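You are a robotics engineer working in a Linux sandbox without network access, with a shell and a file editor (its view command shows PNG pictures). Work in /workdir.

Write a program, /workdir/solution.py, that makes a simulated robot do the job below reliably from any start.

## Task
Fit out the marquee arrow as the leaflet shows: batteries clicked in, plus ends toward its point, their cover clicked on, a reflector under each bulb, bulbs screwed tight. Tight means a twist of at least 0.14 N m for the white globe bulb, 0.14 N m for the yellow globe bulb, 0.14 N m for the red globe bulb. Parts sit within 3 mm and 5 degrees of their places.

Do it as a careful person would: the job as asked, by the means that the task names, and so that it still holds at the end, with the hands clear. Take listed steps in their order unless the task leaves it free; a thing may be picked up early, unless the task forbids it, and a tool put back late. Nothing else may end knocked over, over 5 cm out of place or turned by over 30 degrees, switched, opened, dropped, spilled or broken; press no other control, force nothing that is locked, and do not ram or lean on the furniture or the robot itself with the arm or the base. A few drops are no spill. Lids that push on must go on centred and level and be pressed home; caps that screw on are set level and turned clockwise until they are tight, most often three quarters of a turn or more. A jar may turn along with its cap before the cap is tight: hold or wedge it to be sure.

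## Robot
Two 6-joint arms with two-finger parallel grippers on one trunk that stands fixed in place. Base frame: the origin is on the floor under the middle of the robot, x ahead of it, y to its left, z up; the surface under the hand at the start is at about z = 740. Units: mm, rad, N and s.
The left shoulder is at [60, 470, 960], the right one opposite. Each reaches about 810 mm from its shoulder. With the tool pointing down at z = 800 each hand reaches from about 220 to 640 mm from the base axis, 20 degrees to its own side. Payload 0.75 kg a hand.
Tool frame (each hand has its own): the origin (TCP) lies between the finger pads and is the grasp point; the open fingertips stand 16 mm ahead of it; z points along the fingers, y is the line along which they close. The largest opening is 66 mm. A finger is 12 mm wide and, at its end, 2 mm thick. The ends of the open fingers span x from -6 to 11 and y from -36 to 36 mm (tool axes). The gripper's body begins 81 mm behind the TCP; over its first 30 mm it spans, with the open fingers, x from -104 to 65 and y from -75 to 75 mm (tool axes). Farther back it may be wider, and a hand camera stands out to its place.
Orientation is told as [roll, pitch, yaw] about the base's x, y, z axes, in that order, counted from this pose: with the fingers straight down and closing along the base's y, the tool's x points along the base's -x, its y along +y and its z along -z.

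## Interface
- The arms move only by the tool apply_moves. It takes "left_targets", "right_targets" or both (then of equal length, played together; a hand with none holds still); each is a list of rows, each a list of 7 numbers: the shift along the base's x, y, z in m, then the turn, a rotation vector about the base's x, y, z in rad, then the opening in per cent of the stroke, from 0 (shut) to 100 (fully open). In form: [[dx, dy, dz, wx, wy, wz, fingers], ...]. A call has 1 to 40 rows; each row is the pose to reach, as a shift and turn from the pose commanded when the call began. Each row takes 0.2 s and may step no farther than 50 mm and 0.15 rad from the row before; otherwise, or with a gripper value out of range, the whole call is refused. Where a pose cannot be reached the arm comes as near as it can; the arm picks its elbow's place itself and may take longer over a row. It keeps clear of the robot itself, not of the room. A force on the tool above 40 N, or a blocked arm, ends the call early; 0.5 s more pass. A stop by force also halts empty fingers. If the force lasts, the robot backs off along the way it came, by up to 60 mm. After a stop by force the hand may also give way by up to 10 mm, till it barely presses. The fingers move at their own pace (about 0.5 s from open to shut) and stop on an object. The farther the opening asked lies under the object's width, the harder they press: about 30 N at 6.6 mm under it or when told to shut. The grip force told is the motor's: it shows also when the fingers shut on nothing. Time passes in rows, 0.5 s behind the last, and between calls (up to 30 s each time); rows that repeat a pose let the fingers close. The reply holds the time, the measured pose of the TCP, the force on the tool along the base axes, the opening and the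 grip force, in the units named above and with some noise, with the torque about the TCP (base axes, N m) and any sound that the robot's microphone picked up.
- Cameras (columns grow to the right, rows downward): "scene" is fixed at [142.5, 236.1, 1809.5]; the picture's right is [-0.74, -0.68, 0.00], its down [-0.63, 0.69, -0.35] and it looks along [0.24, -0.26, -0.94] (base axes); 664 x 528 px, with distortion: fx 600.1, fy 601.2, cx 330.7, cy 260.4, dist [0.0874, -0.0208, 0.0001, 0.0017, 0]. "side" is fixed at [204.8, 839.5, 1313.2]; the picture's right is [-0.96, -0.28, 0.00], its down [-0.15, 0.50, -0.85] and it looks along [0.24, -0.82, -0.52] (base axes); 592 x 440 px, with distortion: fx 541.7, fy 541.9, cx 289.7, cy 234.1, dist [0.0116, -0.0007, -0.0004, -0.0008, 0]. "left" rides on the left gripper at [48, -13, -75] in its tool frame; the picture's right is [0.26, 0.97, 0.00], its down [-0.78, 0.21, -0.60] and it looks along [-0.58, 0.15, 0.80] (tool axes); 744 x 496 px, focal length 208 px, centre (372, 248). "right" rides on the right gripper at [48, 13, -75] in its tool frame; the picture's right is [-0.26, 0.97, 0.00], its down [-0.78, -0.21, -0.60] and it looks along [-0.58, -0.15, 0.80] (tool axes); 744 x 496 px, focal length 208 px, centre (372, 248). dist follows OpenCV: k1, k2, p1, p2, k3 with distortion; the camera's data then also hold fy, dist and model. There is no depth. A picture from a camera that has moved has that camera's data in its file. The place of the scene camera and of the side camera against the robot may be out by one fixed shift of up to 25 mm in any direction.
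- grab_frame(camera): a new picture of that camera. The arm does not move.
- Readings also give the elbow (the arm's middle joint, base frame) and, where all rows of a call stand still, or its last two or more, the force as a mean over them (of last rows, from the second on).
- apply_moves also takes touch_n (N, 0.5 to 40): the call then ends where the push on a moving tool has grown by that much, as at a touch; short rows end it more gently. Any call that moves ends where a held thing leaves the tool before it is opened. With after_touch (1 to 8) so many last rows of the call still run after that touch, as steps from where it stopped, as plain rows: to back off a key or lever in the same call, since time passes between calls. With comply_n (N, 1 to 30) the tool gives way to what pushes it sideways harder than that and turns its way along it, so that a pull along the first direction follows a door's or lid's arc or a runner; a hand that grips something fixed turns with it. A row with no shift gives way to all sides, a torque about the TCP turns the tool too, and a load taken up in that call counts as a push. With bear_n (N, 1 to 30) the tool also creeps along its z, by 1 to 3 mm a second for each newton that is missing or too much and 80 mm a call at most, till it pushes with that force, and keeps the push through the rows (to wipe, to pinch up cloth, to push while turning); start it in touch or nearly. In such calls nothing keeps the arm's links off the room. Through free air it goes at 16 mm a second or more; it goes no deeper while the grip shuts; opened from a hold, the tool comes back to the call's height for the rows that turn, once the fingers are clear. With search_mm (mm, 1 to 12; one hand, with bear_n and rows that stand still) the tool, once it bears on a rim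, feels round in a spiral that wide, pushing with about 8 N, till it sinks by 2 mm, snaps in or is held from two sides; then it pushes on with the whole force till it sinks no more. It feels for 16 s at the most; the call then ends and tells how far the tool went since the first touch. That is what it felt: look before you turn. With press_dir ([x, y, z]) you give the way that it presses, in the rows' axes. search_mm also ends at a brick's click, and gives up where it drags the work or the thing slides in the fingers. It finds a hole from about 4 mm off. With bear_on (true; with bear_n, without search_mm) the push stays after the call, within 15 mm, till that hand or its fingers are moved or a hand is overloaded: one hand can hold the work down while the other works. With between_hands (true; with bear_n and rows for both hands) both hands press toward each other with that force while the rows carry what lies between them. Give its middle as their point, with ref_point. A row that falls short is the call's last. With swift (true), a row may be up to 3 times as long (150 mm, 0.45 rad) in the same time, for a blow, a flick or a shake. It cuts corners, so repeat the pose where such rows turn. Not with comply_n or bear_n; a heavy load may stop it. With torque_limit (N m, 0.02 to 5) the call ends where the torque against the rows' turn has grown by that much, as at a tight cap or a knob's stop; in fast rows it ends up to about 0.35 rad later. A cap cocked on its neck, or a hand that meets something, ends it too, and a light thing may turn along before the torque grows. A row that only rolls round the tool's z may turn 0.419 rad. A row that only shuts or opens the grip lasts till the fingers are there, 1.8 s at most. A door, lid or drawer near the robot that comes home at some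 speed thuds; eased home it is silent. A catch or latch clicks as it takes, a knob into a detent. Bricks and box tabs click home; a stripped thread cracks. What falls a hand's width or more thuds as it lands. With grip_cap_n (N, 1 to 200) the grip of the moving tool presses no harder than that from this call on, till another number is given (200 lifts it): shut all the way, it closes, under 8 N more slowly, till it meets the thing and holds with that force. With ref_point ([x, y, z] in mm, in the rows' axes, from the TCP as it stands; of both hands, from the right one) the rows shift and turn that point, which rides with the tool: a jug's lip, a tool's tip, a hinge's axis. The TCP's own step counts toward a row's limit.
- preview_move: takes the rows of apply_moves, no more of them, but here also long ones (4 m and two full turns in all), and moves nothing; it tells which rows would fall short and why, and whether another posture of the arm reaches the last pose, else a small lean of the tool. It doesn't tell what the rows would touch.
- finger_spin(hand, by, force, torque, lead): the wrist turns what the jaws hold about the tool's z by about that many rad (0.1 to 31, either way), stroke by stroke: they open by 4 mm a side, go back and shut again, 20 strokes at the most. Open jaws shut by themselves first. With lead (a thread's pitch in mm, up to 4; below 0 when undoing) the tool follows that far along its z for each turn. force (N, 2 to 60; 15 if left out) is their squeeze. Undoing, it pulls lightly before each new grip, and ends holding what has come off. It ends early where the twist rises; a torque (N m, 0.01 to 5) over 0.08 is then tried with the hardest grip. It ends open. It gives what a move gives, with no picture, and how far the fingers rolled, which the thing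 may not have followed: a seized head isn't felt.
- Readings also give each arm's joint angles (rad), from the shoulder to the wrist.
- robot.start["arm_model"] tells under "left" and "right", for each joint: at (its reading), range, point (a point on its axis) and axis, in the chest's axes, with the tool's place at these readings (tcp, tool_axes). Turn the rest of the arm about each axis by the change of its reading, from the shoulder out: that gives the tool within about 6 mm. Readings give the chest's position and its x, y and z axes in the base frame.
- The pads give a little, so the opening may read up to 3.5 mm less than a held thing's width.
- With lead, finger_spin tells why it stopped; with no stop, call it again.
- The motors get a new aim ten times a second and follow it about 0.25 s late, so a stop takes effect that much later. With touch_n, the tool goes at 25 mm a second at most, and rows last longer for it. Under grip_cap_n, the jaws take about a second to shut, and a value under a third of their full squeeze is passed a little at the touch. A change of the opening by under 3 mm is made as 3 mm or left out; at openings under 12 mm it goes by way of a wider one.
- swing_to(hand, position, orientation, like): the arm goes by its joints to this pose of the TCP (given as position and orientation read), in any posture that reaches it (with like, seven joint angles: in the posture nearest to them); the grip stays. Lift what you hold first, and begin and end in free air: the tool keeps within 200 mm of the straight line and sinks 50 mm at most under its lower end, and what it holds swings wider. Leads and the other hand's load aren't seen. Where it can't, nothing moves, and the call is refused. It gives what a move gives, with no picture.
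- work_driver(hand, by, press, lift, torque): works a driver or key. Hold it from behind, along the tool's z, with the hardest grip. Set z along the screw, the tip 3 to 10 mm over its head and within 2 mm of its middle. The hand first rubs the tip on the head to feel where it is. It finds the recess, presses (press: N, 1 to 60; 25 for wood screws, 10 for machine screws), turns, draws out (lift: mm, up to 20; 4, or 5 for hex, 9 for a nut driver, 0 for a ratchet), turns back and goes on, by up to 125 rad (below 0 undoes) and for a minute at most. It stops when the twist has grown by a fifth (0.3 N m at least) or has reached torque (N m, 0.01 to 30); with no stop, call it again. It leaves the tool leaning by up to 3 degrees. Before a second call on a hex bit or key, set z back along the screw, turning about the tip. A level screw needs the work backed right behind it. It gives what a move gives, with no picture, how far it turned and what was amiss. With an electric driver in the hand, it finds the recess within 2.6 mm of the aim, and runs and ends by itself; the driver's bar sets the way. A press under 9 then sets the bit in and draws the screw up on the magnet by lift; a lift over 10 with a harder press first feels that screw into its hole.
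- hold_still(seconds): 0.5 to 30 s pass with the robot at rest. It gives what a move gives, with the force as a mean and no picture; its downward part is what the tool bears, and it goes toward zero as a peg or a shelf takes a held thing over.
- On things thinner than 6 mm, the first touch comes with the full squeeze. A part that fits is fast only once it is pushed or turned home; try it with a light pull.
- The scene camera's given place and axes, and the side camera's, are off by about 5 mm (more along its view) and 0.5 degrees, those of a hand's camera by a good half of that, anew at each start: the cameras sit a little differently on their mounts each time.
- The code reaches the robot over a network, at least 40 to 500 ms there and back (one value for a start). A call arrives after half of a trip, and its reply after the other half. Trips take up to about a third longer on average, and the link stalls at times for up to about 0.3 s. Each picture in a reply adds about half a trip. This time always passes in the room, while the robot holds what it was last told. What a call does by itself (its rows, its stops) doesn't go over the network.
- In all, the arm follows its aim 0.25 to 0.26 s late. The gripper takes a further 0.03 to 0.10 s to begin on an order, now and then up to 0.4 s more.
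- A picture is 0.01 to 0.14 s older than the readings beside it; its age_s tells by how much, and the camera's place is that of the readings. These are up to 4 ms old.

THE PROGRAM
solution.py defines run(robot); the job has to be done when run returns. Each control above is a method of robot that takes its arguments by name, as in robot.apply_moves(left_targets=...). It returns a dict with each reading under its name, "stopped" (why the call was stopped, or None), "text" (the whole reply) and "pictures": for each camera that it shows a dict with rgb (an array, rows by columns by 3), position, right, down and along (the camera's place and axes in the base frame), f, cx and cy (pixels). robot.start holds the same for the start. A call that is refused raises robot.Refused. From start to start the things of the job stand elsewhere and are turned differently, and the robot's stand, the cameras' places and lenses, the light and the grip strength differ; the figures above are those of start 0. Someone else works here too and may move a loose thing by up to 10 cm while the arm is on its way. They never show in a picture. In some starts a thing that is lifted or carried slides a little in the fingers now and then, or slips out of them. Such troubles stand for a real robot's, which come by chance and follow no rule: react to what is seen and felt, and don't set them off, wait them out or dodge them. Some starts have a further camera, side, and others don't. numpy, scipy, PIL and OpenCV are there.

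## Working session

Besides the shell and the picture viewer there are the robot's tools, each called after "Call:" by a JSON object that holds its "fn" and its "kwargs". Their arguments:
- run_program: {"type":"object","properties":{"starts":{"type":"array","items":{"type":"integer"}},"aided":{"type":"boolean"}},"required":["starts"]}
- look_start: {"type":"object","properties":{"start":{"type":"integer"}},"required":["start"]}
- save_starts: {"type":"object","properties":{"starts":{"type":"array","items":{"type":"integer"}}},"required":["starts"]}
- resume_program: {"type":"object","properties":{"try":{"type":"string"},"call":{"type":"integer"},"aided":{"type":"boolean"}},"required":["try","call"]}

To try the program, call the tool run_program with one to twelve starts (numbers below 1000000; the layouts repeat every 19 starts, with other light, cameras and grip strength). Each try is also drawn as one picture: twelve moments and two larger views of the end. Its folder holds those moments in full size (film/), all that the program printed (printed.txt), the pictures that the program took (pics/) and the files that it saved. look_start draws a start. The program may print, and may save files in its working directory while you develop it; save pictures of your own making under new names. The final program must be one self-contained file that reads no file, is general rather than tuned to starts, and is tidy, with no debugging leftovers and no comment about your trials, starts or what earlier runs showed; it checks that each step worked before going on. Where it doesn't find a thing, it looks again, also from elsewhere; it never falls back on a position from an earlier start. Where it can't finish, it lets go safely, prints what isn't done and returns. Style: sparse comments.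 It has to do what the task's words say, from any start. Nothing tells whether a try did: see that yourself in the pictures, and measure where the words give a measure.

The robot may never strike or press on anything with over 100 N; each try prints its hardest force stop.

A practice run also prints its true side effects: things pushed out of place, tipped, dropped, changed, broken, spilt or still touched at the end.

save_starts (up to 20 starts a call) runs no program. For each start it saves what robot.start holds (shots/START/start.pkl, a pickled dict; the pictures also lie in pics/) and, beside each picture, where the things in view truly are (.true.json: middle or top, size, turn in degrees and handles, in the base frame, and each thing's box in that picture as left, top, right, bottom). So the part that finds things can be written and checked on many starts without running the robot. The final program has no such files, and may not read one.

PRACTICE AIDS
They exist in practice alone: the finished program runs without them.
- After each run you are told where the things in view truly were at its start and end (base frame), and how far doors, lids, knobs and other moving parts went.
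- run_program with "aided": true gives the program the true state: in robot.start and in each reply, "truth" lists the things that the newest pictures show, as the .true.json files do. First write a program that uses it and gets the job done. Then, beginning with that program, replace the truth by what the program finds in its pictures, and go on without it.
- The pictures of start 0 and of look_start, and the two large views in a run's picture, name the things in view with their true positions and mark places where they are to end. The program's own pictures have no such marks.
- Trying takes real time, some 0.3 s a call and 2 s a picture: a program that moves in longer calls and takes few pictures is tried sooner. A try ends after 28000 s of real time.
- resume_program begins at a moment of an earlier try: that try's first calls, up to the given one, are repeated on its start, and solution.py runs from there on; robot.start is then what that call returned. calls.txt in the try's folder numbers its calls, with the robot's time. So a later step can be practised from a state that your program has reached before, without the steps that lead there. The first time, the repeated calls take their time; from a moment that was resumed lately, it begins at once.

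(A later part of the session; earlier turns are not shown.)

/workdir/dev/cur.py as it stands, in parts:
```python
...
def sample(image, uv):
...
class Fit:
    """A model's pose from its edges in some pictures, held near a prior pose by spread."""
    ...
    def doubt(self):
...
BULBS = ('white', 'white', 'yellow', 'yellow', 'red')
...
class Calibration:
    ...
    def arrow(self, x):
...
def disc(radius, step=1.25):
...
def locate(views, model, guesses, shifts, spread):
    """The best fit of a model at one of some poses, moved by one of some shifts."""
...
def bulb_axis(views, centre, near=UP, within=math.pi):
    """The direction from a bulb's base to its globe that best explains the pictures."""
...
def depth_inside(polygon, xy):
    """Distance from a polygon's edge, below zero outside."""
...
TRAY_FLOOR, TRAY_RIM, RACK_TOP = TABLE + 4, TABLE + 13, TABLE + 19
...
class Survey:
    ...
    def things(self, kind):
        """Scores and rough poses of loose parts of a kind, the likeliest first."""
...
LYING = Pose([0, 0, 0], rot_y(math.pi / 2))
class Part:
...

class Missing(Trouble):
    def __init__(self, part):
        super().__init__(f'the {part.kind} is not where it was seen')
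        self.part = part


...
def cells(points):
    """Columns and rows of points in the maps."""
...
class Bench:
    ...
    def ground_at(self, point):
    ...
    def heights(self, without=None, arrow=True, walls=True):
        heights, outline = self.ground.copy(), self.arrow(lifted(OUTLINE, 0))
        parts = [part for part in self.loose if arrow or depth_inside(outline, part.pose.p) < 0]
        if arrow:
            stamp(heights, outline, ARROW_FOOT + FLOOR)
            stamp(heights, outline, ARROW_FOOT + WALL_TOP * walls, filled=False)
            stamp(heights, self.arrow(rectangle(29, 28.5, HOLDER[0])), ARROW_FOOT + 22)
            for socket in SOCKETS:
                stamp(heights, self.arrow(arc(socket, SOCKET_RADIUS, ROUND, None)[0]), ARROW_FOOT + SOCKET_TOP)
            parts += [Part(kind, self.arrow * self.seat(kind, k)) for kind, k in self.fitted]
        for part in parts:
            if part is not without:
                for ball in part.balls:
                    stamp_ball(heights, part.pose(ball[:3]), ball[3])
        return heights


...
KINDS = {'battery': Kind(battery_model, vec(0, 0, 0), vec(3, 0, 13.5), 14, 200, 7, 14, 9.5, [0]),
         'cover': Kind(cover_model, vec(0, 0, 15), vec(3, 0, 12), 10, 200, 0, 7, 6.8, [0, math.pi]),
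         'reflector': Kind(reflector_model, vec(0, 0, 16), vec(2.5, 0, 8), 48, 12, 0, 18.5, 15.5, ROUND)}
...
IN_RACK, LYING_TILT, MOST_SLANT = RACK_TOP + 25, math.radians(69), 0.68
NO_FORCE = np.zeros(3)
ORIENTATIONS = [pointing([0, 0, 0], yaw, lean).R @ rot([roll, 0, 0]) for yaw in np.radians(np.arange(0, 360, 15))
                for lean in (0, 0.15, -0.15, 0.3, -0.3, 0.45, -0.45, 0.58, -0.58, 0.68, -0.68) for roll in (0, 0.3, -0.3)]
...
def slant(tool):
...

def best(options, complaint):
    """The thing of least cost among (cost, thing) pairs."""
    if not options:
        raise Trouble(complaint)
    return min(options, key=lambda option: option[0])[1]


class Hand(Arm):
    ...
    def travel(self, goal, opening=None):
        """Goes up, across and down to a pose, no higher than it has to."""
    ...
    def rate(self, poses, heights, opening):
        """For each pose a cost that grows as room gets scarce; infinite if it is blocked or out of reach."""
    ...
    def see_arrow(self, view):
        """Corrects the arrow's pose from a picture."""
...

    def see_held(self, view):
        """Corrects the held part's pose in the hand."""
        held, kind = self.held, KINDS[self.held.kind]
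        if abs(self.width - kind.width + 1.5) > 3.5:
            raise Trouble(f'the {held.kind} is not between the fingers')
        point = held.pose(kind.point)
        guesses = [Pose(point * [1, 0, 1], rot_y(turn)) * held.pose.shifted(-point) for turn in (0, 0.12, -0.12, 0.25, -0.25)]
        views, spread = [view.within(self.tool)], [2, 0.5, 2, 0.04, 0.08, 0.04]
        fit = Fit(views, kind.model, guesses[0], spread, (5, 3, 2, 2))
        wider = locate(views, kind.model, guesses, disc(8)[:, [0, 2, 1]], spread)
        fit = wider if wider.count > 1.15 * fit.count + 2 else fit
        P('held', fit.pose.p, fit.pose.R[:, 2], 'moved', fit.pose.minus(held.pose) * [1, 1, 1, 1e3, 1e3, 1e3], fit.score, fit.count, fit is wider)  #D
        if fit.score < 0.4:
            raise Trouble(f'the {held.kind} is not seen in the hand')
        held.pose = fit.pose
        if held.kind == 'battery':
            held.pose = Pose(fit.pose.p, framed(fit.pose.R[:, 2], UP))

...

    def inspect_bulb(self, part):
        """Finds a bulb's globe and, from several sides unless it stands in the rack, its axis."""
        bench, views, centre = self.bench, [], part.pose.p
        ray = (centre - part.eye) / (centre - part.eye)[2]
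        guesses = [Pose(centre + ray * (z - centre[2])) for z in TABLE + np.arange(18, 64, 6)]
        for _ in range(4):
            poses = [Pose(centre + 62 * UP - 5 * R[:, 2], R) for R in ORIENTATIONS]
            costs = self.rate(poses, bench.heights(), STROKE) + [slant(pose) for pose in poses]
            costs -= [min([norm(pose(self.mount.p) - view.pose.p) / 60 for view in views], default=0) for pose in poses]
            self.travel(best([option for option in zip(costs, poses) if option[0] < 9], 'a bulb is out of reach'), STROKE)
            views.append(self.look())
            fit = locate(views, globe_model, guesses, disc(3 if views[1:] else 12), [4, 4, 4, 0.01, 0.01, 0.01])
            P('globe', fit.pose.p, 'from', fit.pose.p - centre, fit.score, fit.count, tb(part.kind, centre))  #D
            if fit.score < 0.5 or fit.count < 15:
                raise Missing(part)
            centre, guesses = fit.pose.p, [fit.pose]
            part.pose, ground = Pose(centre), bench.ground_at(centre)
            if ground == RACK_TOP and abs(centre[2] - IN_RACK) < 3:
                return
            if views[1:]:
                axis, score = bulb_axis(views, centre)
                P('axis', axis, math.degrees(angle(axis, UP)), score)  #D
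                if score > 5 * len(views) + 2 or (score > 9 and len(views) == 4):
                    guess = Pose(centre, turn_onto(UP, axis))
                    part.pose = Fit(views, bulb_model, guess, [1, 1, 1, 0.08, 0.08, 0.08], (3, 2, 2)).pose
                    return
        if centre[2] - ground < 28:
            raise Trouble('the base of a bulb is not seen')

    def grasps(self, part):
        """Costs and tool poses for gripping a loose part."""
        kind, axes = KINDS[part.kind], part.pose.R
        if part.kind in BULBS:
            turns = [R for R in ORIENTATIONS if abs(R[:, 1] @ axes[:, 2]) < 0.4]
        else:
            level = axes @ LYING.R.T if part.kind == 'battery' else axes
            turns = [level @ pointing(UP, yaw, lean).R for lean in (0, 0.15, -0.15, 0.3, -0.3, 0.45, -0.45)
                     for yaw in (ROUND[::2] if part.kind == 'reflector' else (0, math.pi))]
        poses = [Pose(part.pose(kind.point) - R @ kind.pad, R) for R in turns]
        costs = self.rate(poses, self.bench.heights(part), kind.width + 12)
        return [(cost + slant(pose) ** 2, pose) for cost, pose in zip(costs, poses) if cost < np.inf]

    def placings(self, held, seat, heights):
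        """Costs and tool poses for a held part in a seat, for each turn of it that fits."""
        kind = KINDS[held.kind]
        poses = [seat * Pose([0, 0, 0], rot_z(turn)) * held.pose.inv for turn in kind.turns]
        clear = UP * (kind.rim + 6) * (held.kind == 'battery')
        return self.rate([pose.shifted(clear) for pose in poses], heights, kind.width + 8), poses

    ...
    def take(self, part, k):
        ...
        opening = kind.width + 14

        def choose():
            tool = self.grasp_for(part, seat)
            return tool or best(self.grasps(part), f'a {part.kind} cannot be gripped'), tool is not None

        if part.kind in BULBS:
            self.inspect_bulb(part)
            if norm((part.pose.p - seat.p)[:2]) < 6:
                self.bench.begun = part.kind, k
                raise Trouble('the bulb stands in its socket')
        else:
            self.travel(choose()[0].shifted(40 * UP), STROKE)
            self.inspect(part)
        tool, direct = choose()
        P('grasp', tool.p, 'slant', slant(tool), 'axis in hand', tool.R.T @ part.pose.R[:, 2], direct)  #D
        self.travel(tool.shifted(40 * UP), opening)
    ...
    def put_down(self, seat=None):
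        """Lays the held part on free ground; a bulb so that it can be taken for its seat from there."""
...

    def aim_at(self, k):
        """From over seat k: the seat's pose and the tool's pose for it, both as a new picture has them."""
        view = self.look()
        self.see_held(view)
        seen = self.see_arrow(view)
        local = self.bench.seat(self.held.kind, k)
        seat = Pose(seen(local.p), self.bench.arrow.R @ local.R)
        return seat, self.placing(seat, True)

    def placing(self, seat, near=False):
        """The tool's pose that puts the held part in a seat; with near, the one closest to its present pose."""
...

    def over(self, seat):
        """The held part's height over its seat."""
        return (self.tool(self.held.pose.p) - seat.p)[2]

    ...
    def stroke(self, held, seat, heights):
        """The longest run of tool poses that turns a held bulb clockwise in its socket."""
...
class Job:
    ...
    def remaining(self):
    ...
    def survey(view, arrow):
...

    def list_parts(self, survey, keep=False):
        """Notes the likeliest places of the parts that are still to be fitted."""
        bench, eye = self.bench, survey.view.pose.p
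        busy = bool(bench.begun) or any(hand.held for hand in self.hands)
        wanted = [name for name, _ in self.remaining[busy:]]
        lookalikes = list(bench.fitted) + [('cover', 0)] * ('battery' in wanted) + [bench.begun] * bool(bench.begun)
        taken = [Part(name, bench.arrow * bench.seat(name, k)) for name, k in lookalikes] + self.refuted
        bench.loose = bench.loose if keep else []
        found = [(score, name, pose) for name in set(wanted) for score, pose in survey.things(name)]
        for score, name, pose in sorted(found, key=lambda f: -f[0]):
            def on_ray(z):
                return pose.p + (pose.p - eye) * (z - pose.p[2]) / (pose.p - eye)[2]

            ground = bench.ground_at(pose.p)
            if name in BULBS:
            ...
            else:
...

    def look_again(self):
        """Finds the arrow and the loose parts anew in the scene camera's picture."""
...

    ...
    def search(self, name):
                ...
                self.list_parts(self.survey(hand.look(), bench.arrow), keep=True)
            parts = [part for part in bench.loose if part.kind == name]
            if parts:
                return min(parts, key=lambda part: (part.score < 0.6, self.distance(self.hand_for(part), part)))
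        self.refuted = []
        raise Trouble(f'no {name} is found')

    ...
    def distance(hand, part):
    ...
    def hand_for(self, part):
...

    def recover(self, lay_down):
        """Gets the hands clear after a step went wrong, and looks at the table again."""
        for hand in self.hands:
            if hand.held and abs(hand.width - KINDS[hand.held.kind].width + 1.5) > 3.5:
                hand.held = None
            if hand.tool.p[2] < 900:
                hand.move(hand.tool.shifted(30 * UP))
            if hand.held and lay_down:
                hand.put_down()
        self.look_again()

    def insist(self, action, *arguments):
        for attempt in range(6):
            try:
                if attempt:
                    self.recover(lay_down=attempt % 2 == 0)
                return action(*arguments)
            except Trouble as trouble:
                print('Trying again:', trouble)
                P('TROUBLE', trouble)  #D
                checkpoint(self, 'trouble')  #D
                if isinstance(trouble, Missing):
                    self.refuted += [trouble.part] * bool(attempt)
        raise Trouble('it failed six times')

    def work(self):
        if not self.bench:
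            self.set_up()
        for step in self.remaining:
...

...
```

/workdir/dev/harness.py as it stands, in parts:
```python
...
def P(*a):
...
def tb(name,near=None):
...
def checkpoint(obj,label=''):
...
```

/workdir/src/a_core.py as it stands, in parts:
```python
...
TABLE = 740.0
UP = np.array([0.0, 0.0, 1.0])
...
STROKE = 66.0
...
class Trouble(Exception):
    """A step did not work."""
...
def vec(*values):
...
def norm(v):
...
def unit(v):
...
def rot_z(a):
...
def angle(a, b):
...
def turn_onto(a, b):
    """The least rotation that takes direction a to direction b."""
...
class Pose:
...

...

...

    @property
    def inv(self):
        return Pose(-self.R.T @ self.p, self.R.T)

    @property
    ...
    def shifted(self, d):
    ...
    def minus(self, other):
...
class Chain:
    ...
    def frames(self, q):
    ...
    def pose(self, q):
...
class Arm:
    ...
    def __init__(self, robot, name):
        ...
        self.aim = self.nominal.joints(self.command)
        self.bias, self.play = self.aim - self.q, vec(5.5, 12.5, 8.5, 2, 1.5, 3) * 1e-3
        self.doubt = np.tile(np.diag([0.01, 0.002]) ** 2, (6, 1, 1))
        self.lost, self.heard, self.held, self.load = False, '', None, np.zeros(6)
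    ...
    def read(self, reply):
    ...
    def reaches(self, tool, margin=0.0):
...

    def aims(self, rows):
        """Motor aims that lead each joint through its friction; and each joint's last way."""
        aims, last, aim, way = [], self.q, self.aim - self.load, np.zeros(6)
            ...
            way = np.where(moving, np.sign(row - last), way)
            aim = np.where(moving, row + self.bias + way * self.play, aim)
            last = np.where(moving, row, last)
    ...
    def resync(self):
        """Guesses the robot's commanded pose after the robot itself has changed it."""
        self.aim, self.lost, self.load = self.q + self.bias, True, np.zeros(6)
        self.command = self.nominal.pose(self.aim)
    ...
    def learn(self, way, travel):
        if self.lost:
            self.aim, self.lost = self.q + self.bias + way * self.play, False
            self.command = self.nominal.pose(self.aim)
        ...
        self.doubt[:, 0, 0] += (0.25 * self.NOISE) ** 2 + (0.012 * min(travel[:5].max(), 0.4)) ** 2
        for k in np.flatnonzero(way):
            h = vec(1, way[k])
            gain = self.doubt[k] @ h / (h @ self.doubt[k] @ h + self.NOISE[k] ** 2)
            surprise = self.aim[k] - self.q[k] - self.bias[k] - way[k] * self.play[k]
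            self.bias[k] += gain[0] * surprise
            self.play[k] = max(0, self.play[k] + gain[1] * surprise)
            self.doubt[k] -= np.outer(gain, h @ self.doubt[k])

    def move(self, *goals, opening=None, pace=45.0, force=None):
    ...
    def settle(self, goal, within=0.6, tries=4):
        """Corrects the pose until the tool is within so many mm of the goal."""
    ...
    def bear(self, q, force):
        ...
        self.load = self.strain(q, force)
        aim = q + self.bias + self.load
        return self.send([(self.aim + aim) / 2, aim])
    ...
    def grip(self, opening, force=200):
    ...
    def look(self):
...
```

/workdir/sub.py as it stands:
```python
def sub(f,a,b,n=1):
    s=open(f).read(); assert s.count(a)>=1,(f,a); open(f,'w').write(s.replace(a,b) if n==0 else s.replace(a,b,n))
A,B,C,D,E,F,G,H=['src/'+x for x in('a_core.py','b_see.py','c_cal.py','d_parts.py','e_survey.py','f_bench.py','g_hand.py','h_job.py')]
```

```bash
cd /workdir; python3 - <<'X'
from sub import *
sub(A,"""        self.bias, self.play = self.aim - self.q, vec(5.5, 12.5, 8.5, 2, 1.5, 3) * 1e-3
""","""        self.bias, self.play = np.zeros(6), vec(5.5, 12, 7.5, 2, 1.5, 4) * 1e-3
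        self.bias = self.aim - self.aim_for(self.q)
""")
sub(A,'''    def aims(self, rows):
''','''    def stretch(self, q):
        """How much more than usual the arm's own weight loads the shoulder."""
        wrist = self.nominal.frames(q)[1][3] - self.nominal.base.p
        return vec(0, norm(wrist[:2]) / 555 - 0.72, 0, 0, 0, 0)

    def aim_for(self, q, way=0):
        """The motor aims under which the joints, coming that way, stop at q."""
        stretch = self.stretch(q)
        return q + self.bias - 0.04 * stretch + way * (1 + stretch) * self.play

    def aims(self, rows):
''')
sub(A,"aim = np.where(moving, row + self.bias + way * self.play, aim)","aim = np.where(moving, self.aim_for(row, way), aim)")
sub(A,"self.aim, self.lost, self.load = self.q + self.bias, True, np.zeros(6)","self.aim, self.lost, self.load = self.aim_for(self.q), True, np.zeros(6)")
sub(A,"self.aim, self.lost = self.q + self.bias + way * self.play, False","self.aim, self.lost = self.aim_for(self.q, way), False")
sub(A,"""        for k in np.flatnonzero(way):
            h = vec(1, way[k])
            gain = self.doubt[k] @ h / (h @ self.doubt[k] @ h + self.NOISE[k] ** 2)
            surprise = self.aim[k] - self.q[k] - self.bias[k] - way[k] * self.play[k]
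            self.bias[k] += gain[0] * surprise
            self.play[k] = max(0, self.play[k] + gain[1] * surprise)
""","""        self.doubt[:, 1, 1] += (0.002 * min(travel[:5].max(), 0.4)) ** 2
        surprises = self.aim - self.aim_for(self.q, way)
        for k in np.flatnonzero(way):
            h = vec(1, way[k])
            gain = self.doubt[k] @ h / (h @ self.doubt[k] @ h + self.NOISE[k] ** 2)
            self.bias[k] += gain[0] * surprises[k]
            self.play[k] = max(0, self.play[k] + gain[1] * surprises[k])
""")
sub(A,"aim = q + self.bias + self.load","aim = self.aim_for(q) + self.load")

s=open(G).read()
a=s.index("    def inspect_bulb(");b=s.index("    def grasps(")
s=s[:a]+'''    def inspect_bulb(self, part):
        """Finds a bulb's globe and, from several sides unless it stands in the rack, its axis."""
        bench, views, centre, axis = self.bench, [], part.pose.p, np.zeros(3)
        ray = (centre - part.eye) / (centre - part.eye)[2]
        guesses = [Pose(centre + ray * (z - centre[2])) for z in TABLE + np.arange(18, 64, 6)]
        for _ in range(4):
            poses = [Pose(centre + 62 * UP - 5 * R[:, 2], R) for R in ORIENTATIONS]
            eyes = np.array([pose(self.mount.p) for pose in poses])
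            costs = self.rate(poses, bench.heights(), STROKE) + [slant(pose) ** 2 for pose in poses]
            costs += 3 * np.maximum(0, unit(eyes - centre) @ axis - 0.2)
            if views:
                costs -= np.min([np.linalg.norm(eyes - view.pose.p, axis=1) for view in views], 0) / 70
            self.travel(best([option for option in zip(costs, poses) if option[0] < 9], 'a bulb is out of reach'), STROKE)
            view = self.look()
            fit = locate([view], globe_model, guesses, disc(6 if views else 12), [4, 4, 4, 0.01, 0.01, 0.01])
            P('globe', fit.pose.p, 'from', fit.pose.p - centre, fit.score, fit.count, tb(part.kind, centre))  #D
            if fit.score < 0.5 or fit.count < 12:
                raise Missing(part)
            centre = centre if views else fit.pose.p
            view.pose = view.pose.shifted(centre - fit.pose.p)
            views.append(view)
            part.pose, ground = Pose(centre), bench.ground_at(centre)
            guesses = [Pose(centre + z * UP) for z in (0, 3, -3)]
            if ground == RACK_TOP and abs(centre[2] - IN_RACK) < 4:
                return
            axis, score = bulb_axis(views, centre)
            P('axis', axis, math.degrees(angle(axis, UP)), score)  #D
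            if views[1:] and (score > 5 * len(views) + 2 or (score > 9 and len(views) == 4)):
                guess = Pose(centre, turn_onto(UP, axis))
                part.pose = Fit(views, bulb_model, guess, [1, 1, 1, 0.08, 0.08, 0.08], (3, 2, 2)).pose
                return
            axis = axis * (score > 6)
        if centre[2] - ground < 28:
            raise Trouble('the base of a bulb is not seen')

'''+s[b:]
a=s.index("    def aim_at(");b=s.index("    def over(")
s=s[:a]+'''    def placing(self, seat):
        """The tool's best pose for putting the held part in a seat."""
        heights = self.bench.heights()
        if self.held.kind in BULBS:
            options = [(0, pose) for pose in self.stroke(self.held, seat, heights)[:1]]
        else:
            options = [option for option in zip(*self.placings(self.held, seat, heights)) if option[0] < np.inf]
        if not options:
            raise Awkward(f'the {self.held.kind} cannot be put in as it is held')
        return best(options, None)

    def approach(self, k, tool=None):
        """Brings the held part just over seat k; the seat's pose and the tool's pose for it, as pictures have them."""
        kind, local = KINDS[self.held.kind], self.bench.seat(self.held.kind, k)
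        for _ in range(8):
            near, hold = tool is not None, self.held.pose.R[:, 2]
            if near:
                self.move(tool.shifted((kind.rim + 3) * UP), pace=15.0)
            else:
                tool = self.placing(self.bench.arrow * local)
                self.travel(tool.shifted((kind.rim + 14) * UP))
            view = self.look()
            self.see_held(view)
            seat = Pose(self.see_arrow(view)(local.p), self.bench.arrow.R @ local.R)
            tool = min(placements(self.held, seat), key=lambda pose: norm(pose.minus(tool)[3:]))
            if angle(hold, self.held.pose.R[:, 2]) > 0.12 or not self.reaches(tool, -5):
                self.move(self.tool.shifted(12 * UP))
                tool = None
            elif near:
                return seat, tool
        raise Awkward(f'the {self.held.kind} keeps sliding in the fingers')

    def entries(self, k):
        """Lowers the held part at seat k, again and again round the aim; yields whenever it gets past the rim."""
        kind, tool = KINDS[self.held.kind], None
        for n in range(24):
            if n % 3 == 0:
                seat, tool = self.approach(k, tool)
            beside = tool.shifted(rot_z(2.4 * n)[:, 0] * 0.55 * math.sqrt(max(0, n - 2)))
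            if n % 3:
                self.move(beside.shifted((kind.rim + 2) * UP), pace=12.0)
            self.settle(beside.shifted((kind.rim + 2) * UP), 0.6, 3)
            self.move(beside.shifted((kind.through - 2.5) * UP), pace=4.0, force=NO_FORCE)
            P('peck', n, self.bench.arrow.R.T @ (self.tool(self.held.pose.p) - seat.p), self.force, self.heard)  #D
            if self.over(seat) < kind.through:
                yield seat, beside
        raise Awkward(f'the {self.held.kind} does not go in')

'''+s[b:]
open(G,'w').write(s)
sub(G,"""        kind = KINDS[held.kind]
        poses = [seat * Pose([0, 0, 0], rot_z(turn)) * held.pose.inv for turn in kind.turns]
""","""        kind, poses = KINDS[held.kind], placements(held, seat)
""")
sub(G,'''        """Costs and tool poses for a held part in a seat, for each turn of it that fits."""''','''        """Costs and tool poses for a held part in a seat."""''')
sub(G,"""def best(options""",'''def placements(held, seat):
    """Tool poses for a held part in a seat, for each turn of it that fits."""
    return [seat * Pose([0, 0, 0], rot_z(turn)) * held.pose.inv for turn in KINDS[held.kind].turns]


def best(options''')
sub(F,"""class Missing(Trouble):""",'''class Awkward(Trouble):
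    """The held part has to be laid down and taken anew."""


class Missing(Trouble):''')
s=open(H).read()
a=s.index("    def recover(");b=s.index("    def work(")
s=s[:a]+'''    def recover(self, lay_down):
        """Gets the hands clear after a step went wrong, and looks at the table again."""
        for hand in self.hands:
            if hand.held and not hand.holds(hand.held.kind):
                hand.held = None
            if hand.tool.p[2] < 900:
                hand.move(hand.tool.shifted(30 * UP))
            if hand.held and lay_down:
                hand.put_down(self.bench.arrow * self.bench.seat(*self.remaining[0]))
        self.look_again()

    def insist(self, action, *arguments):
        last = None
        for attempt in range(9):
            try:
                if last:
                    self.recover(lay_down=isinstance(last, Awkward) or attempt % 2 == 0)
                return action(*arguments)
            except Trouble as trouble:
                print('Trying again:', trouble)
                P('TROUBLE', trouble)  #D
                checkpoint(self, 'trouble')  #D
                last = trouble
                if isinstance(trouble, Missing):
                    self.refuted.append(trouble.part)
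        raise last

'''+s[b:]
open(H,'w').write(s)
sub(G,"""        if abs(self.width - kind.width + 1.5) > 3.5:
            raise Trouble(f'the {held.kind} is not between""","""        if not self.holds(held.kind):
            raise Trouble(f'the {held.kind} is not between""")
sub(G,"""        if abs(self.width - kind.width + 1.5) > 3.5:
            self.grip(opening)""","""        if not self.holds(part.kind):
            self.grip(opening)""")
sub(G,"""    def see_held(self""","""    def holds(self, name):
        return abs(self.width - KINDS[name].width + 1.7) < 3.5

    def see_held(self""")
X
python3 build.py -; ./py tmp/t_list.py
```

```text
0 14 bat5/1.1 bat3/1.1 ref2/1.0 cov2/1.0 ref3/1.0 whi7/1.0 whi3/0.9 ref3/0.9 red2/0.9 yel2/0.9 ref3/0.8 ref3/0.8 !!yel14/0.6 !!bat20/0.6 1.9s
1 14 bat4/1.1 bat4/1.1 bat4/1.1 ref3/1.0 ref3/1.0 ref5/1.0 ref4/1.0 ref4/1.0 whi5/1.0 yel4/1.0 red7/0.9 yel4/0.9 whi5/0.8 cov8/0.6 1.9s
2 14 bat3/1.1 bat2/1.1 ref1/1.0 ref2/1.0 ref2/1.0 ref1/1.0 whi10/1.0 ref1/1.0 cov6/1.0 bat4/1.0 yel13/0.9 red4/0.9 yel7/0.8 whi13/0.7 1.9s
3 12 bat1/1.1 bat1/1.1 bat0/1.1 red5/1.0 yel4/1.0 cov3/1.0 yel8/0.9 whi4/0.9 ref1/0.8 ref2/0.8 !!whi110/0.7 ref2/0.6 1.8s
4 13 bat3/1.1 bat5/1.1 bat3/1.1 ref1/1.0 whi2/1.0 ref2/1.0 ref1/1.0 ref4/1.0 ref3/1.0 whi7/1.0 yel4/1.0 red10/0.9 cov12/0.6 1.8s
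5 11 yel3/1.0 red4/1.0 yel3/1.0 bat3/0.9 bat3/0.9 bat4/0.9 whi3/0.9 cov2/0.8 whi10/0.8 ref3/0.6 ref4/0.5 1.8s
6 13 bat4/1.1 bat5/1.1 ref5/1.0 ref4/1.0 ref5/1.0 ref6/1.0 whi0/1.0 cov3/1.0 yel3/1.0 yel4/1.0 red11/0.9 whi9/0.9 ref2/0.7 1.8s
7 14 bat2/1.1 bat4/1.1 bat2/1.1 ref4/1.0 ref5/1.0 ref4/1.0 ref4/1.0 whi2/1.0 ref3/1.0 whi5/1.0 red4/1.0 yel4/1.0 yel5/0.9 !!cov84/0.6 1.8s
8 14 bat1/1.1 bat1/1.1 bat1/1.1 ref4/1.0 whi3/1.0 whi0/1.0 cov4/1.0 ref2/1.0 ref2/1.0 ref1/1.0 ref1/1.0 yel4/0.9 red7/0.9 yel2/0.9 1.8s
9 14 bat1/1.1 bat1/1.1 bat3/1.0 whi5/1.0 whi4/1.0 yel3/1.0 yel4/1.0 red8/1.0 ref1/0.9 cov4/0.9 ref3/0.9 ref2/0.9 ref1/0.8 ref4/0.5 1.9s
10 14 bat3/1.1 bat2/1.1 bat2/1.0 ref4/1.0 ref4/1.0 whi5/1.0 red4/1.0 ref3/1.0 ref3/1.0 ref3/1.0 yel2/1.0 whi3/1.0 yel3/1.0 cov3/1.0 1.9s
11 14 bat2/1.1 whi1/1.0 ref1/1.0 bat2/1.0 whi10/1.0 bat4/1.0 ref2/1.0 yel3/1.0 yel2/1.0 red9/1.0 ref1/0.9 ref2/0.9 cov3/0.8 ref2/0.8 1.9s
12 14 bat2/1.1 bat4/1.1 bat3/1.1 whi3/1.0 ref4/1.0 cov6/1.0 whi5/1.0 ref2/1.0 yel6/0.9 yel5/0.9 red6/0.9 ref3/0.9 ref3/0.9 ref2/0.8 1.9s
13 14 bat1/1.1 bat3/1.1 bat3/1.1 whi6/1.0 whi2/1.0 red4/0.9 yel6/0.9 yel4/0.9 ref3/0.9 cov5/0.9 ref0/0.8 ref3/0.8 ref3/0.7 ref3/0.7 1.8s
14 14 bat1/1.1 bat1/1.1 ref2/1.0 ref1/1.0 ref1/1.0 ref1/1.0 whi3/1.0 whi2/1.0 yel12/1.0 red4/1.0 yel7/0.9 bat5/0.7 !!cov346/0.7 ref4/0.6 1.8s
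15 14 bat4/1.1 bat3/1.1 bat4/1.1 whi7/1.0 ref2/1.0 whi3/1.0 ref4/1.0 ref2/1.0 yel5/1.0 ref2/0.9 yel1/0.9 ref4/0.8 !!cov74/0.6 !!red14/0.6 1.8s
16 12 bat1/1.1 bat1/1.1 whi4/1.0 ref0/1.0 ref1/1.0 ref1/1.0 yel5/1.0 red11/0.9 ref1/0.9 ref1/0.9 !!cov172/0.7 !!bat19/0.6 1.8s
17 14 bat6/1.1 bat4/1.1 ref5/1.0 ref6/1.0 ref6/1.0 ref6/1.0 whi2/1.0 whi8/1.0 yel1/1.0 yel3/1.0 red2/0.9 cov1/0.9 ref1/0.7 !!bat16/0.6 1.8s
18 14 bat2/1.1 bat2/1.1 bat2/1.1 ref2/1.0 whi4/1.0 ref2/1.0 whi10/1.0 ref3/1.0 yel3/1.0 yel5/1.0 red4/0.9 ref1/0.9 ref3/0.9 cov2/0.9 1.8s
```

```bash
cd /workdir; python3 - <<'X'
from sub import *
s=open(H).read()
a=s.index("    def list_parts(");b=s.index("    def look_again(")
s=s[:a]+'''    def sighted(self, survey, name):
        """Parts of a kind in a picture, set on the ground that lies under them."""
        bench, eye = self.bench, survey.view.pose.p
        for score, pose in survey.things(name):
            def on_ray(z):
                return pose.p + (pose.p - eye) * (z - pose.p[2]) / (pose.p - eye)[2]

            ground = bench.ground_at(pose.p)
            if name in BULBS:
                racked = bench.ground_at(on_ray(IN_RACK)) == RACK_TOP
                pose = Pose(on_ray(IN_RACK if racked else min(ground, RACK_TOP) + KINDS[name].rest))
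            else:
                ground = ground if ground != TRAY_RIM else TRAY_FLOOR
                pose = Pose([*on_ray(ground + 9)[:2], ground + KINDS[name].rest], pose.R @ (LYING.R if name == 'battery' else np.eye(3)))
            if ground <= RACK_TOP and sample(bench.inside, cells([pose.p]))[0] > -170:
                misses = sum(part.kind == name and part.near(pose, 20) for part in self.refuted)
                yield Part(name, pose, eye, score - 0.15 * misses)

    def list_parts(self, survey, keep=False):
        """Notes the likeliest places of the parts that are still to be fitted."""
        bench = self.bench
        busy = bool(bench.begun) or any(hand.held for hand in self.hands)
        wanted = [name for name, _ in self.remaining[busy:]]
        seats = list(bench.fitted) + [('cover', 0)] * ('battery' in wanted) + [bench.begun] * bool(bench.begun)
        seated = [Part(name, bench.arrow * bench.seat(name, k)) for name, k in seats]
        found = bench.loose * keep + [part for name in set(wanted) for part in self.sighted(survey, name)]
        bench.loose = []
        for part in sorted(found, key=lambda part: -part.score):
            alike = [other for other in seated if other.kind == part.kind or (other.kind, part.kind) == ('reflector', 'white')]
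            if (not any(part.near(other.pose, 14) for other in alike) and not any(part.near(other.pose, 28) for other in bench.loose)
                    and sum(other.kind == part.kind for other in bench.loose) < wanted.count(part.kind)):
                bench.loose.append(part)
                P('listed', part.kind, part.pose.p.round(), part.score, tb(part.kind, part.pose.p))  #D

'''+s[b:]
open(H,'w').write(s)
sub(H,"""            parts = [part for part in bench.loose if part.kind == name]
            if parts:
                return min(parts, key=lambda part: (part.score < 0.6, self.distance(self.hand_for(part), part)))
        self.refuted = []
        raise Trouble(f'no {name} is found')""","""            parts = [part for part in bench.loose if part.kind == name]
            sure = [(self.distance(self.hand_for(part), part), part) for part in parts if part.score > 0.72]
            if sure:
                return best(sure, None)
        return best([(-part.score, part) for part in parts], f'no {name} is found')""")
sub(F,"""    @property
    def surface(self):""","""    def near(self, pose, within):
        return norm((self.pose.p - pose.p)[:2]) < within

    @property
    def surface(self):""")
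sub(F,"depth_inside(outline, part.pose.p) < 0]","depth_inside(outline, part.pose.p) < -12]")
sub(G,"if norm((part.pose.p - seat.p)[:2]) < 6:","if part.near(seat, 6):")
X
python3 build.py dev/j.py 016_start4 572; ./py tmp/t_list.py | head -3
```

```text
0 14 bat5/1.1 bat3/1.1 ref2/1.0 cov2/1.0 ref3/1.0 whi7/1.0 whi3/0.9 ref3/0.9 red2/0.9 yel2/0.9 ref3/0.8 ref3/0.8 !!yel14/0.6 !!bat20/0.6 1.9s
1 14 bat4/1.1 bat4/1.1 bat4/1.1 whi5/1.0 ref3/1.0 ref3/1.0 ref5/1.0 ref4/1.0 ref4/1.0 yel4/1.0 red7/0.9 yel4/0.9 whi5/0.8 cov8/0.6 1.9s
2 14 bat3/1.1 bat2/1.1 whi10/1.0 ref1/1.0 ref2/1.0 ref2/1.0 ref1/1.0 ref1/1.0 cov6/1.0 bat4/1.0 yel13/0.9 red4/0.9 yel7/0.8 whi13/0.7 1.8s
```

Call:
{"fn": "resume_program", "kwargs": {"try": "016_start4", "call": 572, "aided": true}}

```text
start 4: the program ran to its end; ended at 1701 s after 419 calls; force stops 0; side effects: none; picture: runs/024_start4/film.png
truly, at the start (base frame, mm): red marquee arrow middle [413.0, -20.0, 752.0], turned -90.0 degrees; silver reflector middle [366.0, 392.0, 752.0], turned 90.0 degrees; silver reflector middle [365.0, 314.0, 752.0], turned 90.0 degrees; silver reflector middle [365.0, 236.0, 752.0], turned 90.0 degrees; silver reflector middle [498.0, 343.0, 752.0], turned -150.0 degrees; silver reflector middle [460.0, 271.0, 752.0], turned 90.0 degrees; green battery middle [281.0, 384.0, 751.0], turned -90.0 degrees; green battery middle [280.0, 314.0, 751.0], turned 90.0 degrees; green battery middle [280.0, 244.0, 751.0], turned -90.0 degrees; battery cover middle [317.0, -327.0, 754.0], turned -80.0 degrees; white globe bulb middle [388.0, -395.0, 775.0], turned 90.0 degrees; white globe bulb middle [550.0, -263.0, 755.0], turned 94.0 degrees; yellow globe bulb middle [478.0,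 -429.0, 775.0], turned 90.0 degrees; yellow globe bulb middle [388.0, -315.0, 775.0], turned 90.0 degrees; red globe bulb middle [627.0, -331.0, 762.0], turned 160.0 degrees; bulb tray middle [388.0, -355.0, 749.0], turned -90.0 degrees
truly, at the end (base frame, mm): red marquee arrow middle [412.0, -26.0, 752.0], turned -84.0 degrees; silver reflector middle [405.0, 42.0, 753.0], turned 35.0 degrees; silver reflector middle [412.0, -28.0, 753.0], turned -8.0 degrees; silver reflector middle [463.0, -77.0, 753.0], turned 85.0 degrees; silver reflector middle [423.0, -136.0, 753.0], turned -50.0 degrees; silver reflector middle [373.0, -85.0, 753.0], turned -5.0 degrees; green battery middle [416.0, 113.0, 756.0], turned -86.0 degrees; battery cover middle [398.0, 112.0, 769.0], turned 96.0 degrees; white globe bulb middle [412.0, -28.0, 781.0], turned -83.0 degrees; white globe bulb middle [405.0, 42.0, 781.0], turned -149.0 degrees; yellow globe bulb middle [462.0, -77.0, 781.0], turned -93.0 degrees; yellow globe bulb middle [373.0, -86.0, 781.0], turned -104.0 degrees; red globe bulb middle [423.0, -137.0, 781.0], turned -27.0 degrees; bulb tray middle [387.0, -355.0, 749.0], turned -90.0 degrees; orange t-shirt middle [547.0, -640.0, 775.0], its own corners (two of the hem, then the upper outer ends) [[466.0, -635.0, 742.0], [542.0, -617.0, 741.0], [563.0, -738.0, 741.0], [486.0, -567.0, 743.0]], the middle of its top edge [639.0, -693.0, 742.0], 17% lying open; reflector tray middle [389.0, 314.0, 746.0], turned -90.0 degrees
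```

```bash
cd /workdir; W=170 ./trc 024_start4 | grep -v -E "listed |scene arrow|\] arrow"
```

```text
[572] checkpoint ('red', 4)
[574] route [[372.39, 20.3, -0.43], [372.39, -29.7, -0.95]] left (array([-1.8 , 45.55, 25.]), 2.0000888986069337e-06) 11 11
[579] pinch 2.8 [0.44 0.1 -0.48] TRUE [363, 21, 752] y-25 t0 | [739, -53, 873] y-99 t0
[580] raise 8 6.69 [0.3 -1.9 -12.6]
[581] slid 8 [-1.37 -4.03 8.79 -0.01 -0. -0.] [-11.7 15.3 -5.7] [0.1 -0.27 0.17] 3.2
[589] globe [632.82 -335.66 756.29] from [5.73 -3.57 -2.21] 0.833 30 TRUE [627, -331, 762] y160 t112
[589] axis [-0.56 -0.61 -0.56] 123.9 14.2
[591] globe [632.21 -335.32 757.54] from [-0.61 0.34 1.25] 0.778 28 TRUE [627, -331, 762] y160 t112
[591] axis [-0.68 -0.62 -0.39] 112.7 22.8
[591] grasp [632.18 -336.04 761.27] slant 0.15 axis in hand [0.95 -0.2 0.25] False
[594] near [-0.54 -0.09 1.24] 0.804 41
[599] gripped 36.3 15.3 [-1.34 -0.26 -3.23]
[601] held [-2.35 -0.22 1.87] [0.94 -0.21 0.26] moved [-0.57 0.22 -0.11 -0.27 5.59 2.09] 0.7 28 False
[601] put down [324.03 -328.97 766.43] 0.58 [0.44 -0.84 0.3] 5 0.464
[608] globe [317.62 -324.73 760.14] from [-6.38 3.27 -3.44] 0.889 32 TRUE [303, -318, 759] y176 t69
[608] axis [0.42 -0.88 0.22] 77.4 8.26
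[610] globe [316.62 -324.6 761.28] from [-1. 0.14 1.14] 0.944 34 TRUE [303, -318, 759] y176 t69
[610] axis [0.35 -0.88 0.32] 71.4 16.4
[610] grasp [317.62 -324.73 765.13] slant 2e-06 axis in hand [0.86 -0.38 -0.35] False
[614] near [-0.48 0.08 0.69] 0.943 33
[617] gripped 35.2 15.5 [0.46 0.56 -0.35]
[619] held [-0.68 0.06 5.14] [0.85 -0.39 -0.35] moved [-1.26 -0.42 0.5 3.14 -3.46 8.53] 0.95 19 False
[619] put down [323.57 -328.52 769.14] 2e-06 [-0.33 -0.88 0.35] 9 0.0201
[626] globe [329.47 -326.62 758.79] from [5.47 1.38 -5.21] 0.75 27 TRUE [320, -319, 759] y118 t69
[626] axis [-0.21 -0.94 0.27] 74.3 7.64
[629] globe [328. -326.68 761.38] from [-1.47 -0.06 2.6] 0.778 28 TRUE [320, -319, 759] y118 t69
[629] axis [-0.26 -0.92 0.3] 72.6 14.8
[629] grasp [329.1 -327.26 763.72] slant 0.15 axis in hand [0.84 -0.23 -0.49] False
[633] near [-0.69 -0.4 2.3] 0.806 25
[635] gripped 36.3 15.2 [1.26 -1.1 -0.15]
[637] held [-0.93 0.21 5.01] [0.84 -0.24 -0.49] moved [-0.6 -1.44 0.11 -0.01 -0.07 -0.01] 0.905 19 False
[637] put down [323.35 -329.55 768.59] 0.15 [-0.25 -0.9 0.36] 9 0.0443
[644] globe [324.06 -327.3 759.68] from [0.06 0.7 -4.09] 0.75 27 TRUE [314, -320, 759] y112 t69
[644] axis [0.35 -0.09 -0.93] 158.6 7.48
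[647] globe [323.12 -327.47 761.11] from [-0.94 -0.17 1.43] 0.806 29 TRUE [314, -320, 759] y112 t69
[647] axis [-0.26 -0.92 0.3] 72.6 17.2
[647] grasp [324.12 -329.94 763.96] slant 0.58 axis in hand [-0.57 -0.22 -0.79] True
[650] near [-0.18 -0.61 0.57] 0.86 43
[655] gripped 36.1 14.8 [-1.71 -0.26 -0.84]
[657] held [0.62 0.39 4.73] [-0.58 -0.24 -0.78] moved [-0.07 -1.33 0.29 -17.28 8.08 12.2] 0.806 29 False
[660] held [0.68 0.38 4.04] [-0.58 -0.24 -0.77] moved [0.06 -0.01 -0.69 -3.2 7.51 1.99] 0.806 29 False
[662] held [0.83 0.43 3.83] [-0.58 -0.24 -0.78] moved [0.15 0.05 -0.21 0.97 -1.1 -0.51] 0.778 28 False
[666] peck 0 [-1.01 -0.7 9.79] [-11. -8. 1.7] 
[667] turn 1.82 0.618 [-1.81 -3.48 -2.39] [7.1 5.3 -2.1] [0.04 -0.13 0.16] 35.9 
[673] regrip [-0.21 -0.03 7.92] 0.833 30 TRUE [423, -128, 789] y-92 t0
[680] turn 6 5.86 [-2.64 -1.73 -2.93] [-5.7 -4.9 9.9] [0.13 0.26 0.07] 38.4 
[686] regrip [-0.1 -0.02 5.1] 0.778 28 TRUE [419, -130, 787] y-67 t0
[691] turn 6 5.86 [0.21 -0.31 -3.] [-5.7 -6. 5.7] [-0.06 -0.22 0.17] 36.8 
[697] regrip [-0. -0.04 2.55] 0.944 34 TRUE [419, -129, 784] y-43 t0
[704] turn 5.86 5.7 [-2. -1.44 -5.69] [-4.8 -7.2 3.5] [-0.04 0.01 0.43] 36.8 
[704] tighten 0.33 0.1 2.8 
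[708] seated red 4 [0. -0.14 -0.15 -0.02 -0.05 0.03] 0.889 32 TRUE [416, -132, 781] y0 t0
[708] checkpoint ('yellow', 3)
[710] globe [398.83 -314.17 783.77] from [3. -0.58 -0.23] 1 36 TRUE [388, -315, 775] y90 t0
[710] grasp [398.83 -314.17 788.77] slant 2e-06 axis in hand [0. 0. -1.] True
[713] near [0.03 -0.07 0.26] 0.861 31
[715] gripped 38 14.9 [0.34 0.29 0.27]
[717] held [-0.19 0.06 5.39] [-0. 0.01 -1.] moved [-0.6 0.29 0.12 -0. 0. -0.] 0.88 22 False
[720] held [-0.32 -0.11 5.93] [-0. 0.01 -1.] moved [-0.13 -0.17 0.54 -0. 0.02 -0.] 1 25 False
[722] held [-0.36 -0.07 6.02] [-0. 0.01 -1.] moved [-0.04 0.04 0.09 -0.01 -0.01 -0.01] 0.92 23 False
[724] peck 0 [0.36 0.33 8.65] [1.7 0.8 5.3] 
[727] turn 5.86 5.72 [-2.35 -0.72 -5.23] [-5. -6.6 3.8] [0.03 -0.08 0.07] 36.6 
[733] regrip [-0.2 -0.06 6.21] 0.917 33 TRUE [346, -110, 787] y-43 t0
[740] turn 6 5.86 [-0.35 -0.42 -3.33] [-0.6 -0.6 6.] [-0.04 -0.23 0.11] 36.8 
[746] regrip [-0.15 0.17 3.72] 0.97 32 TRUE [345, -110, 785] y-19 t0
[753] turn 6 5.86 [-2.04 -0.67 -5.32] [-1.3 -3. 4.6] [-0.14 -0.01 0.12] 37 
[759] regrip [-0.19 0.08 0.79] 0.889 32 TRUE [343, -111, 782] y8 t0
[762] stopped: stopped in row 12 (right hand): the torque grew by the amount asked; the commanded pose is now the measured one
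[762] turn 6 1.55 [-0.33 0.22 -1.49] [2.2 2.4 1.7] [-0.13 0.04 -0.3] 36.8 
[762] tighten -0.41 0.11 -1.37 
[763] tighten -0.18 0.11 -1.37 
[764] tighten -0.03 0.11 -1.37 
[765] tighten 0.18 0.11 -1.37 
[766] tighten 0.18 0.11 -1.36 
[767] tighten 0.21 0.11 -1.36 
[771] seated yellow 3 [-0.57 -0.05 -0.23 0.03 0.02 0.01] 0.75 27 TRUE [343, -111, 781] y-78 t0
[771] checkpoint ('yellow', 2)
[773] globe [489.33 -428.27 783.67] from [3.58 -2.78 -0.33] 1 36 TRUE [478, -429, 775] y90 t0
[773] grasp [489.33 -428.27 788.67] slant 2e-06 axis in hand [0. 0. -1.] True
[776] near [-0.1 -0.13 -0.36] 0.694 25
[780] gripped 37.5 15.1 [0.08 -0.54 -0.05]
[782] held [-0.88 -0.05 5.8] [-0. 0. -1.] moved [-0.96 -0.59 0.85 0.01 -0.06 0.] 0.913 21 False
[785] held [-0.71 -0.04 5.35] [-0. 0. -1.] moved [0.17 0.01 -0.45 -0.01 -0.01 -0.01] 0.913 21 False
[787] held [-0.67 -0.09 5.3] [-0. 0. -1.] moved [0.04 -0.05 -0.05 -0. 0. -0.] 0.957 22 False
[789] peck 0 [0.23 -0.29 8.55] [0.7 -0.3 6.8] 
[792] turn 5.86 5.73 [-1.53 -2.09 -4.62] [-2.4 -2.5 5.1] [-0.21 -0.02 0.14] 36.6 
[798] regrip [-0.23 0.01 5.98] 0.917 33 TRUE [417, -67, 787] y-36 t0
[804] turn 5.86 5.72 [-0.94 -1.64 -3.09] [1.8 2.6 0.2] [-0.03 0.09 0.11] 37.3 
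[810] regrip [-0.23 -0.05 3.14] 0.882 30 TRUE [416, -69, 785] y-4 t0
[817] turn 6 5.86 [-1.45 -2.23 -3.68] [-9.8 -8.5 6.5] [0.1 0.02 0.09] 37.3 
[823] regrip [-0.29 -0.05 0.24] 0.917 33 TRUE [415, -71, 782] y21 t0
[826] stopped: stopped in row 13 (right hand): the torque grew by the amount asked; the commanded pose is now the measured one
[826] turn 6 1.65 [-0.8 -0.87 -2.] [-0.5 0.3 0.6] [-0.02 -0.08 -0.28] 36.8 
[826] tighten -0.38 0.1 -1.29 
[827] tighten -0.16 0.1 -1.29 
[828] tighten 0 0.1 -1.29 
[829] tighten 0.25 0.1 -1.29 
[833] seated yellow 2 [-1.34 0.02 -0.29 -0.03 -0.12 -0.08] 0.639 23 TRUE [414, -73, 781] y-70 t0
[833] checkpoint ('white', 1)
[835] globe [398.44 -394.6 783.8] from [4.17 0.35 -0.2] 1 36 TRUE [387, -395, 775] y90 t0
[835] grasp [398.44 -394.6 788.8] slant 2e-06 axis in hand [0. 0. -1.] True
[838] near [0.01 0.08 -0.07] 0.944 34
[843] gripped 37.3 14.5 [-1.25 0.01 -0.99]
[845] held [-1.92 0.03 4.27] [0. -0.01 -1.] moved [-0.66 0.02 0.26 -0. 0.01 -0.] 1 23 False
[848] held [-1.91 0.01 4.21] [0. -0.01 -1.] moved [0.01 -0.02 -0.06 -0.01 -0.07 -0.01] 0.87 20 False
[850] held [-1.94 0.06 4.28] [0. -0.01 -1.] moved [-0.03 0.05 0.06 -0. 0.01 -0.] 0.913 21 False
[851] peck 0 [0.02 -0.13 8.89] [0.9 1.6 6.8] 
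[854] turn 5.86 5.73 [-0.95 -0.79 -3.01] [-5.8 -7.3 8.7] [0.03 0.07 0.09] 37 
[860] regrip [0.05 0.31 6.8] 0.972 35 TRUE [347, -49, 787] y-29 t0
[865] turn 5.86 5.72 [-1.35 -2.33 -4.3] [-1.7 -5.3 7.] [-0.1 0.08 0.1] 36.6 
[871] regrip [0.04 0.38 4.22] 0.939 31 TRUE [345, -51, 785] y3 t0
[876] turn 5.86 5.72 [-0.77 -1.45 -4.76] [3.6 6.1 0.5] [-0.01 0.11 0.09] 36.8 
[882] regrip [0.01 0.24 1.16] 0.914 32 TRUE [344, -53, 782] y35 t0
[885] stopped: stopped in row 14 (right hand): the torque grew by the amount asked; the commanded pose is now the measured one
[885] turn 5.86 1.68 [-0.15 0.36 -0.55] [1. 2.4 0.6] [-0.1 0.06 -0.29] 38.4 
[885] tighten -0.39 0.1 -1.1 
[886] tighten -0.29 0.1 -1.1 
[887] tighten 0 0.1 -1.1 
[888] tighten 0.23 0.1 -1.1 
[892] seated white 1 [-0.34 0.11 -0.33 0.01 0. 0.02] 0.861 31 TRUE [344, -53, 781] y-61 t0
[892] checkpoint ('white', 0)
[894] globe [564.63 -268.93 758.48] from [3.01 -2.31 -0.02] 0.917 33 TRUE [550, -263, 755] y94 t69
[894] axis [0.46 -0.83 0.31] 72.1 12.5
[896] globe [565.3 -268.91 758.67] from [0.66 0.02 0.19] 0.917 33 TRUE [550, -263, 755] y94 t69
[896] axis [0.46 -0.83 0.31] 72.1 25.1
[896] grasp [563.08 -267.37 763.03] slant 0.45 axis in hand [0.96 0.26 0.07] False
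[900] near [-0.15 -0.61 -0.41] 0.851 40
[903] gripped 36.6 15.5 [0.25 -0.05 0.11]
[905] held [0.01 -0.13 5.55] [0.96 0.28 0.06] moved [0.25 -0.29 0.55 -0.85 -0.34 13.65] 0.8 28 False
[905] put down [326.38 -304.5 767.88] 0.45 [-0.79 0.5 0.36] 9 0.213
[912] globe [324.13 -309.03 762.65] from [0.13 -5.03 -0.23] 1 36 TRUE [320, -314, 759] y-63 t69
[912] axis [-0.75 0.59 0.31] 71.8 7.21
[915] globe [324.46 -308.44 761.85] from [0.33 0.59 -0.81] 0.889 32 TRUE [320, -314, 759] y-63 t69
[915] axis [-0.75 0.56 0.36] 69.1 18.1
[915] grasp [321.55 -307.53 766.65] slant 0.645 axis in hand [-0.5 0.12 -0.85] True
[919] near [-0.31 0.21 -0.61] 0.875 42
[924] gripped 37.5 15.5 [0.63 0.37 -0.36]
[926] held [-0.88 -0.3 4.89] [-0.53 0.13 -0.84] moved [-1.07 -0.92 0.39 3.98 17.95 -2.02] 0.833 30 False
[928] held [-0.97 -0.36 4.86] [-0.52 0.12 -0.85] moved [-0.09 -0.06 -0.04 -4.32 -9.68 2.31] 0.694 25 False
[930] held [-0.92 -0.34 4.76] [-0.51 0.13 -0.85] moved [0.04 0.03 -0.09 2.7 -5.27 -1.83] 0.722 26 False
[934] peck 0 [0.72 -0.34 9.21] [-1.9 -2. 3.7] 
[935] turn 1.82 1.65 [-0.45 0.85 -1.25] [-6.7 -14.7 8.2] [0.03 -0.13 0.11] 37 
[942] regrip [0.03 0.33 8.58] 0.97 32 TRUE [313, 10, 789] y134 t0
[949] turn 5.86 5.73 [0.53 0.02 -3.68] [-1.4 1.2 7.2] [0.08 0.04 0.06] 36.6 
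[955] regrip [0.04 0.44 5.95] 0.971 33 TRUE [313, 9, 787] y167 t0
[960] turn 5.86 5.73 [2.97 -0.58 -2.46] [0.2 3.3 7.7] [0.2 0.2 0.07] 38.2 
[966] regrip [0.22 0.32 3.24] 0.944 34 TRUE [315, 9, 784] y-162 t0
[973] turn 5.86 5.72 [-2.15 -3.23 -4.05] [-5.2 -8.8 6.3] [-0.08 0.1 0.33] 37 
[973] tighten 0.26 0.07 2.88 
[977] seated white 0 [-0.06 0.17 0.6 0. 0. -0.] 0.972 35 TRUE [312, 6, 781] y-127 t0
[977] checkpoint home
[977] route [[353.21, -54.09, -1.08], [423.21, -24.09, -1.47]] right (array([-33.22, -45.55, 25.]), 2.0000888986069337e-06) 11 11
[983] pinch 2.8 [-0.18 -1.12 -0.62] TRUE [343, -55, 752] y-62 t0 | [739, -53, 873] y-99 t0
[984] raise 8 3.07 [1.3 0.4 -13.6]
[985] slid 8 [-0.18 1.2 6.94 0. -0.01 -0.] [-10. -11.4 -5.9] [-0.01 0.33 0.05] 3.2
[991] time 1700.1 896.6
[991] end; real 971 s cpu 20 s
```

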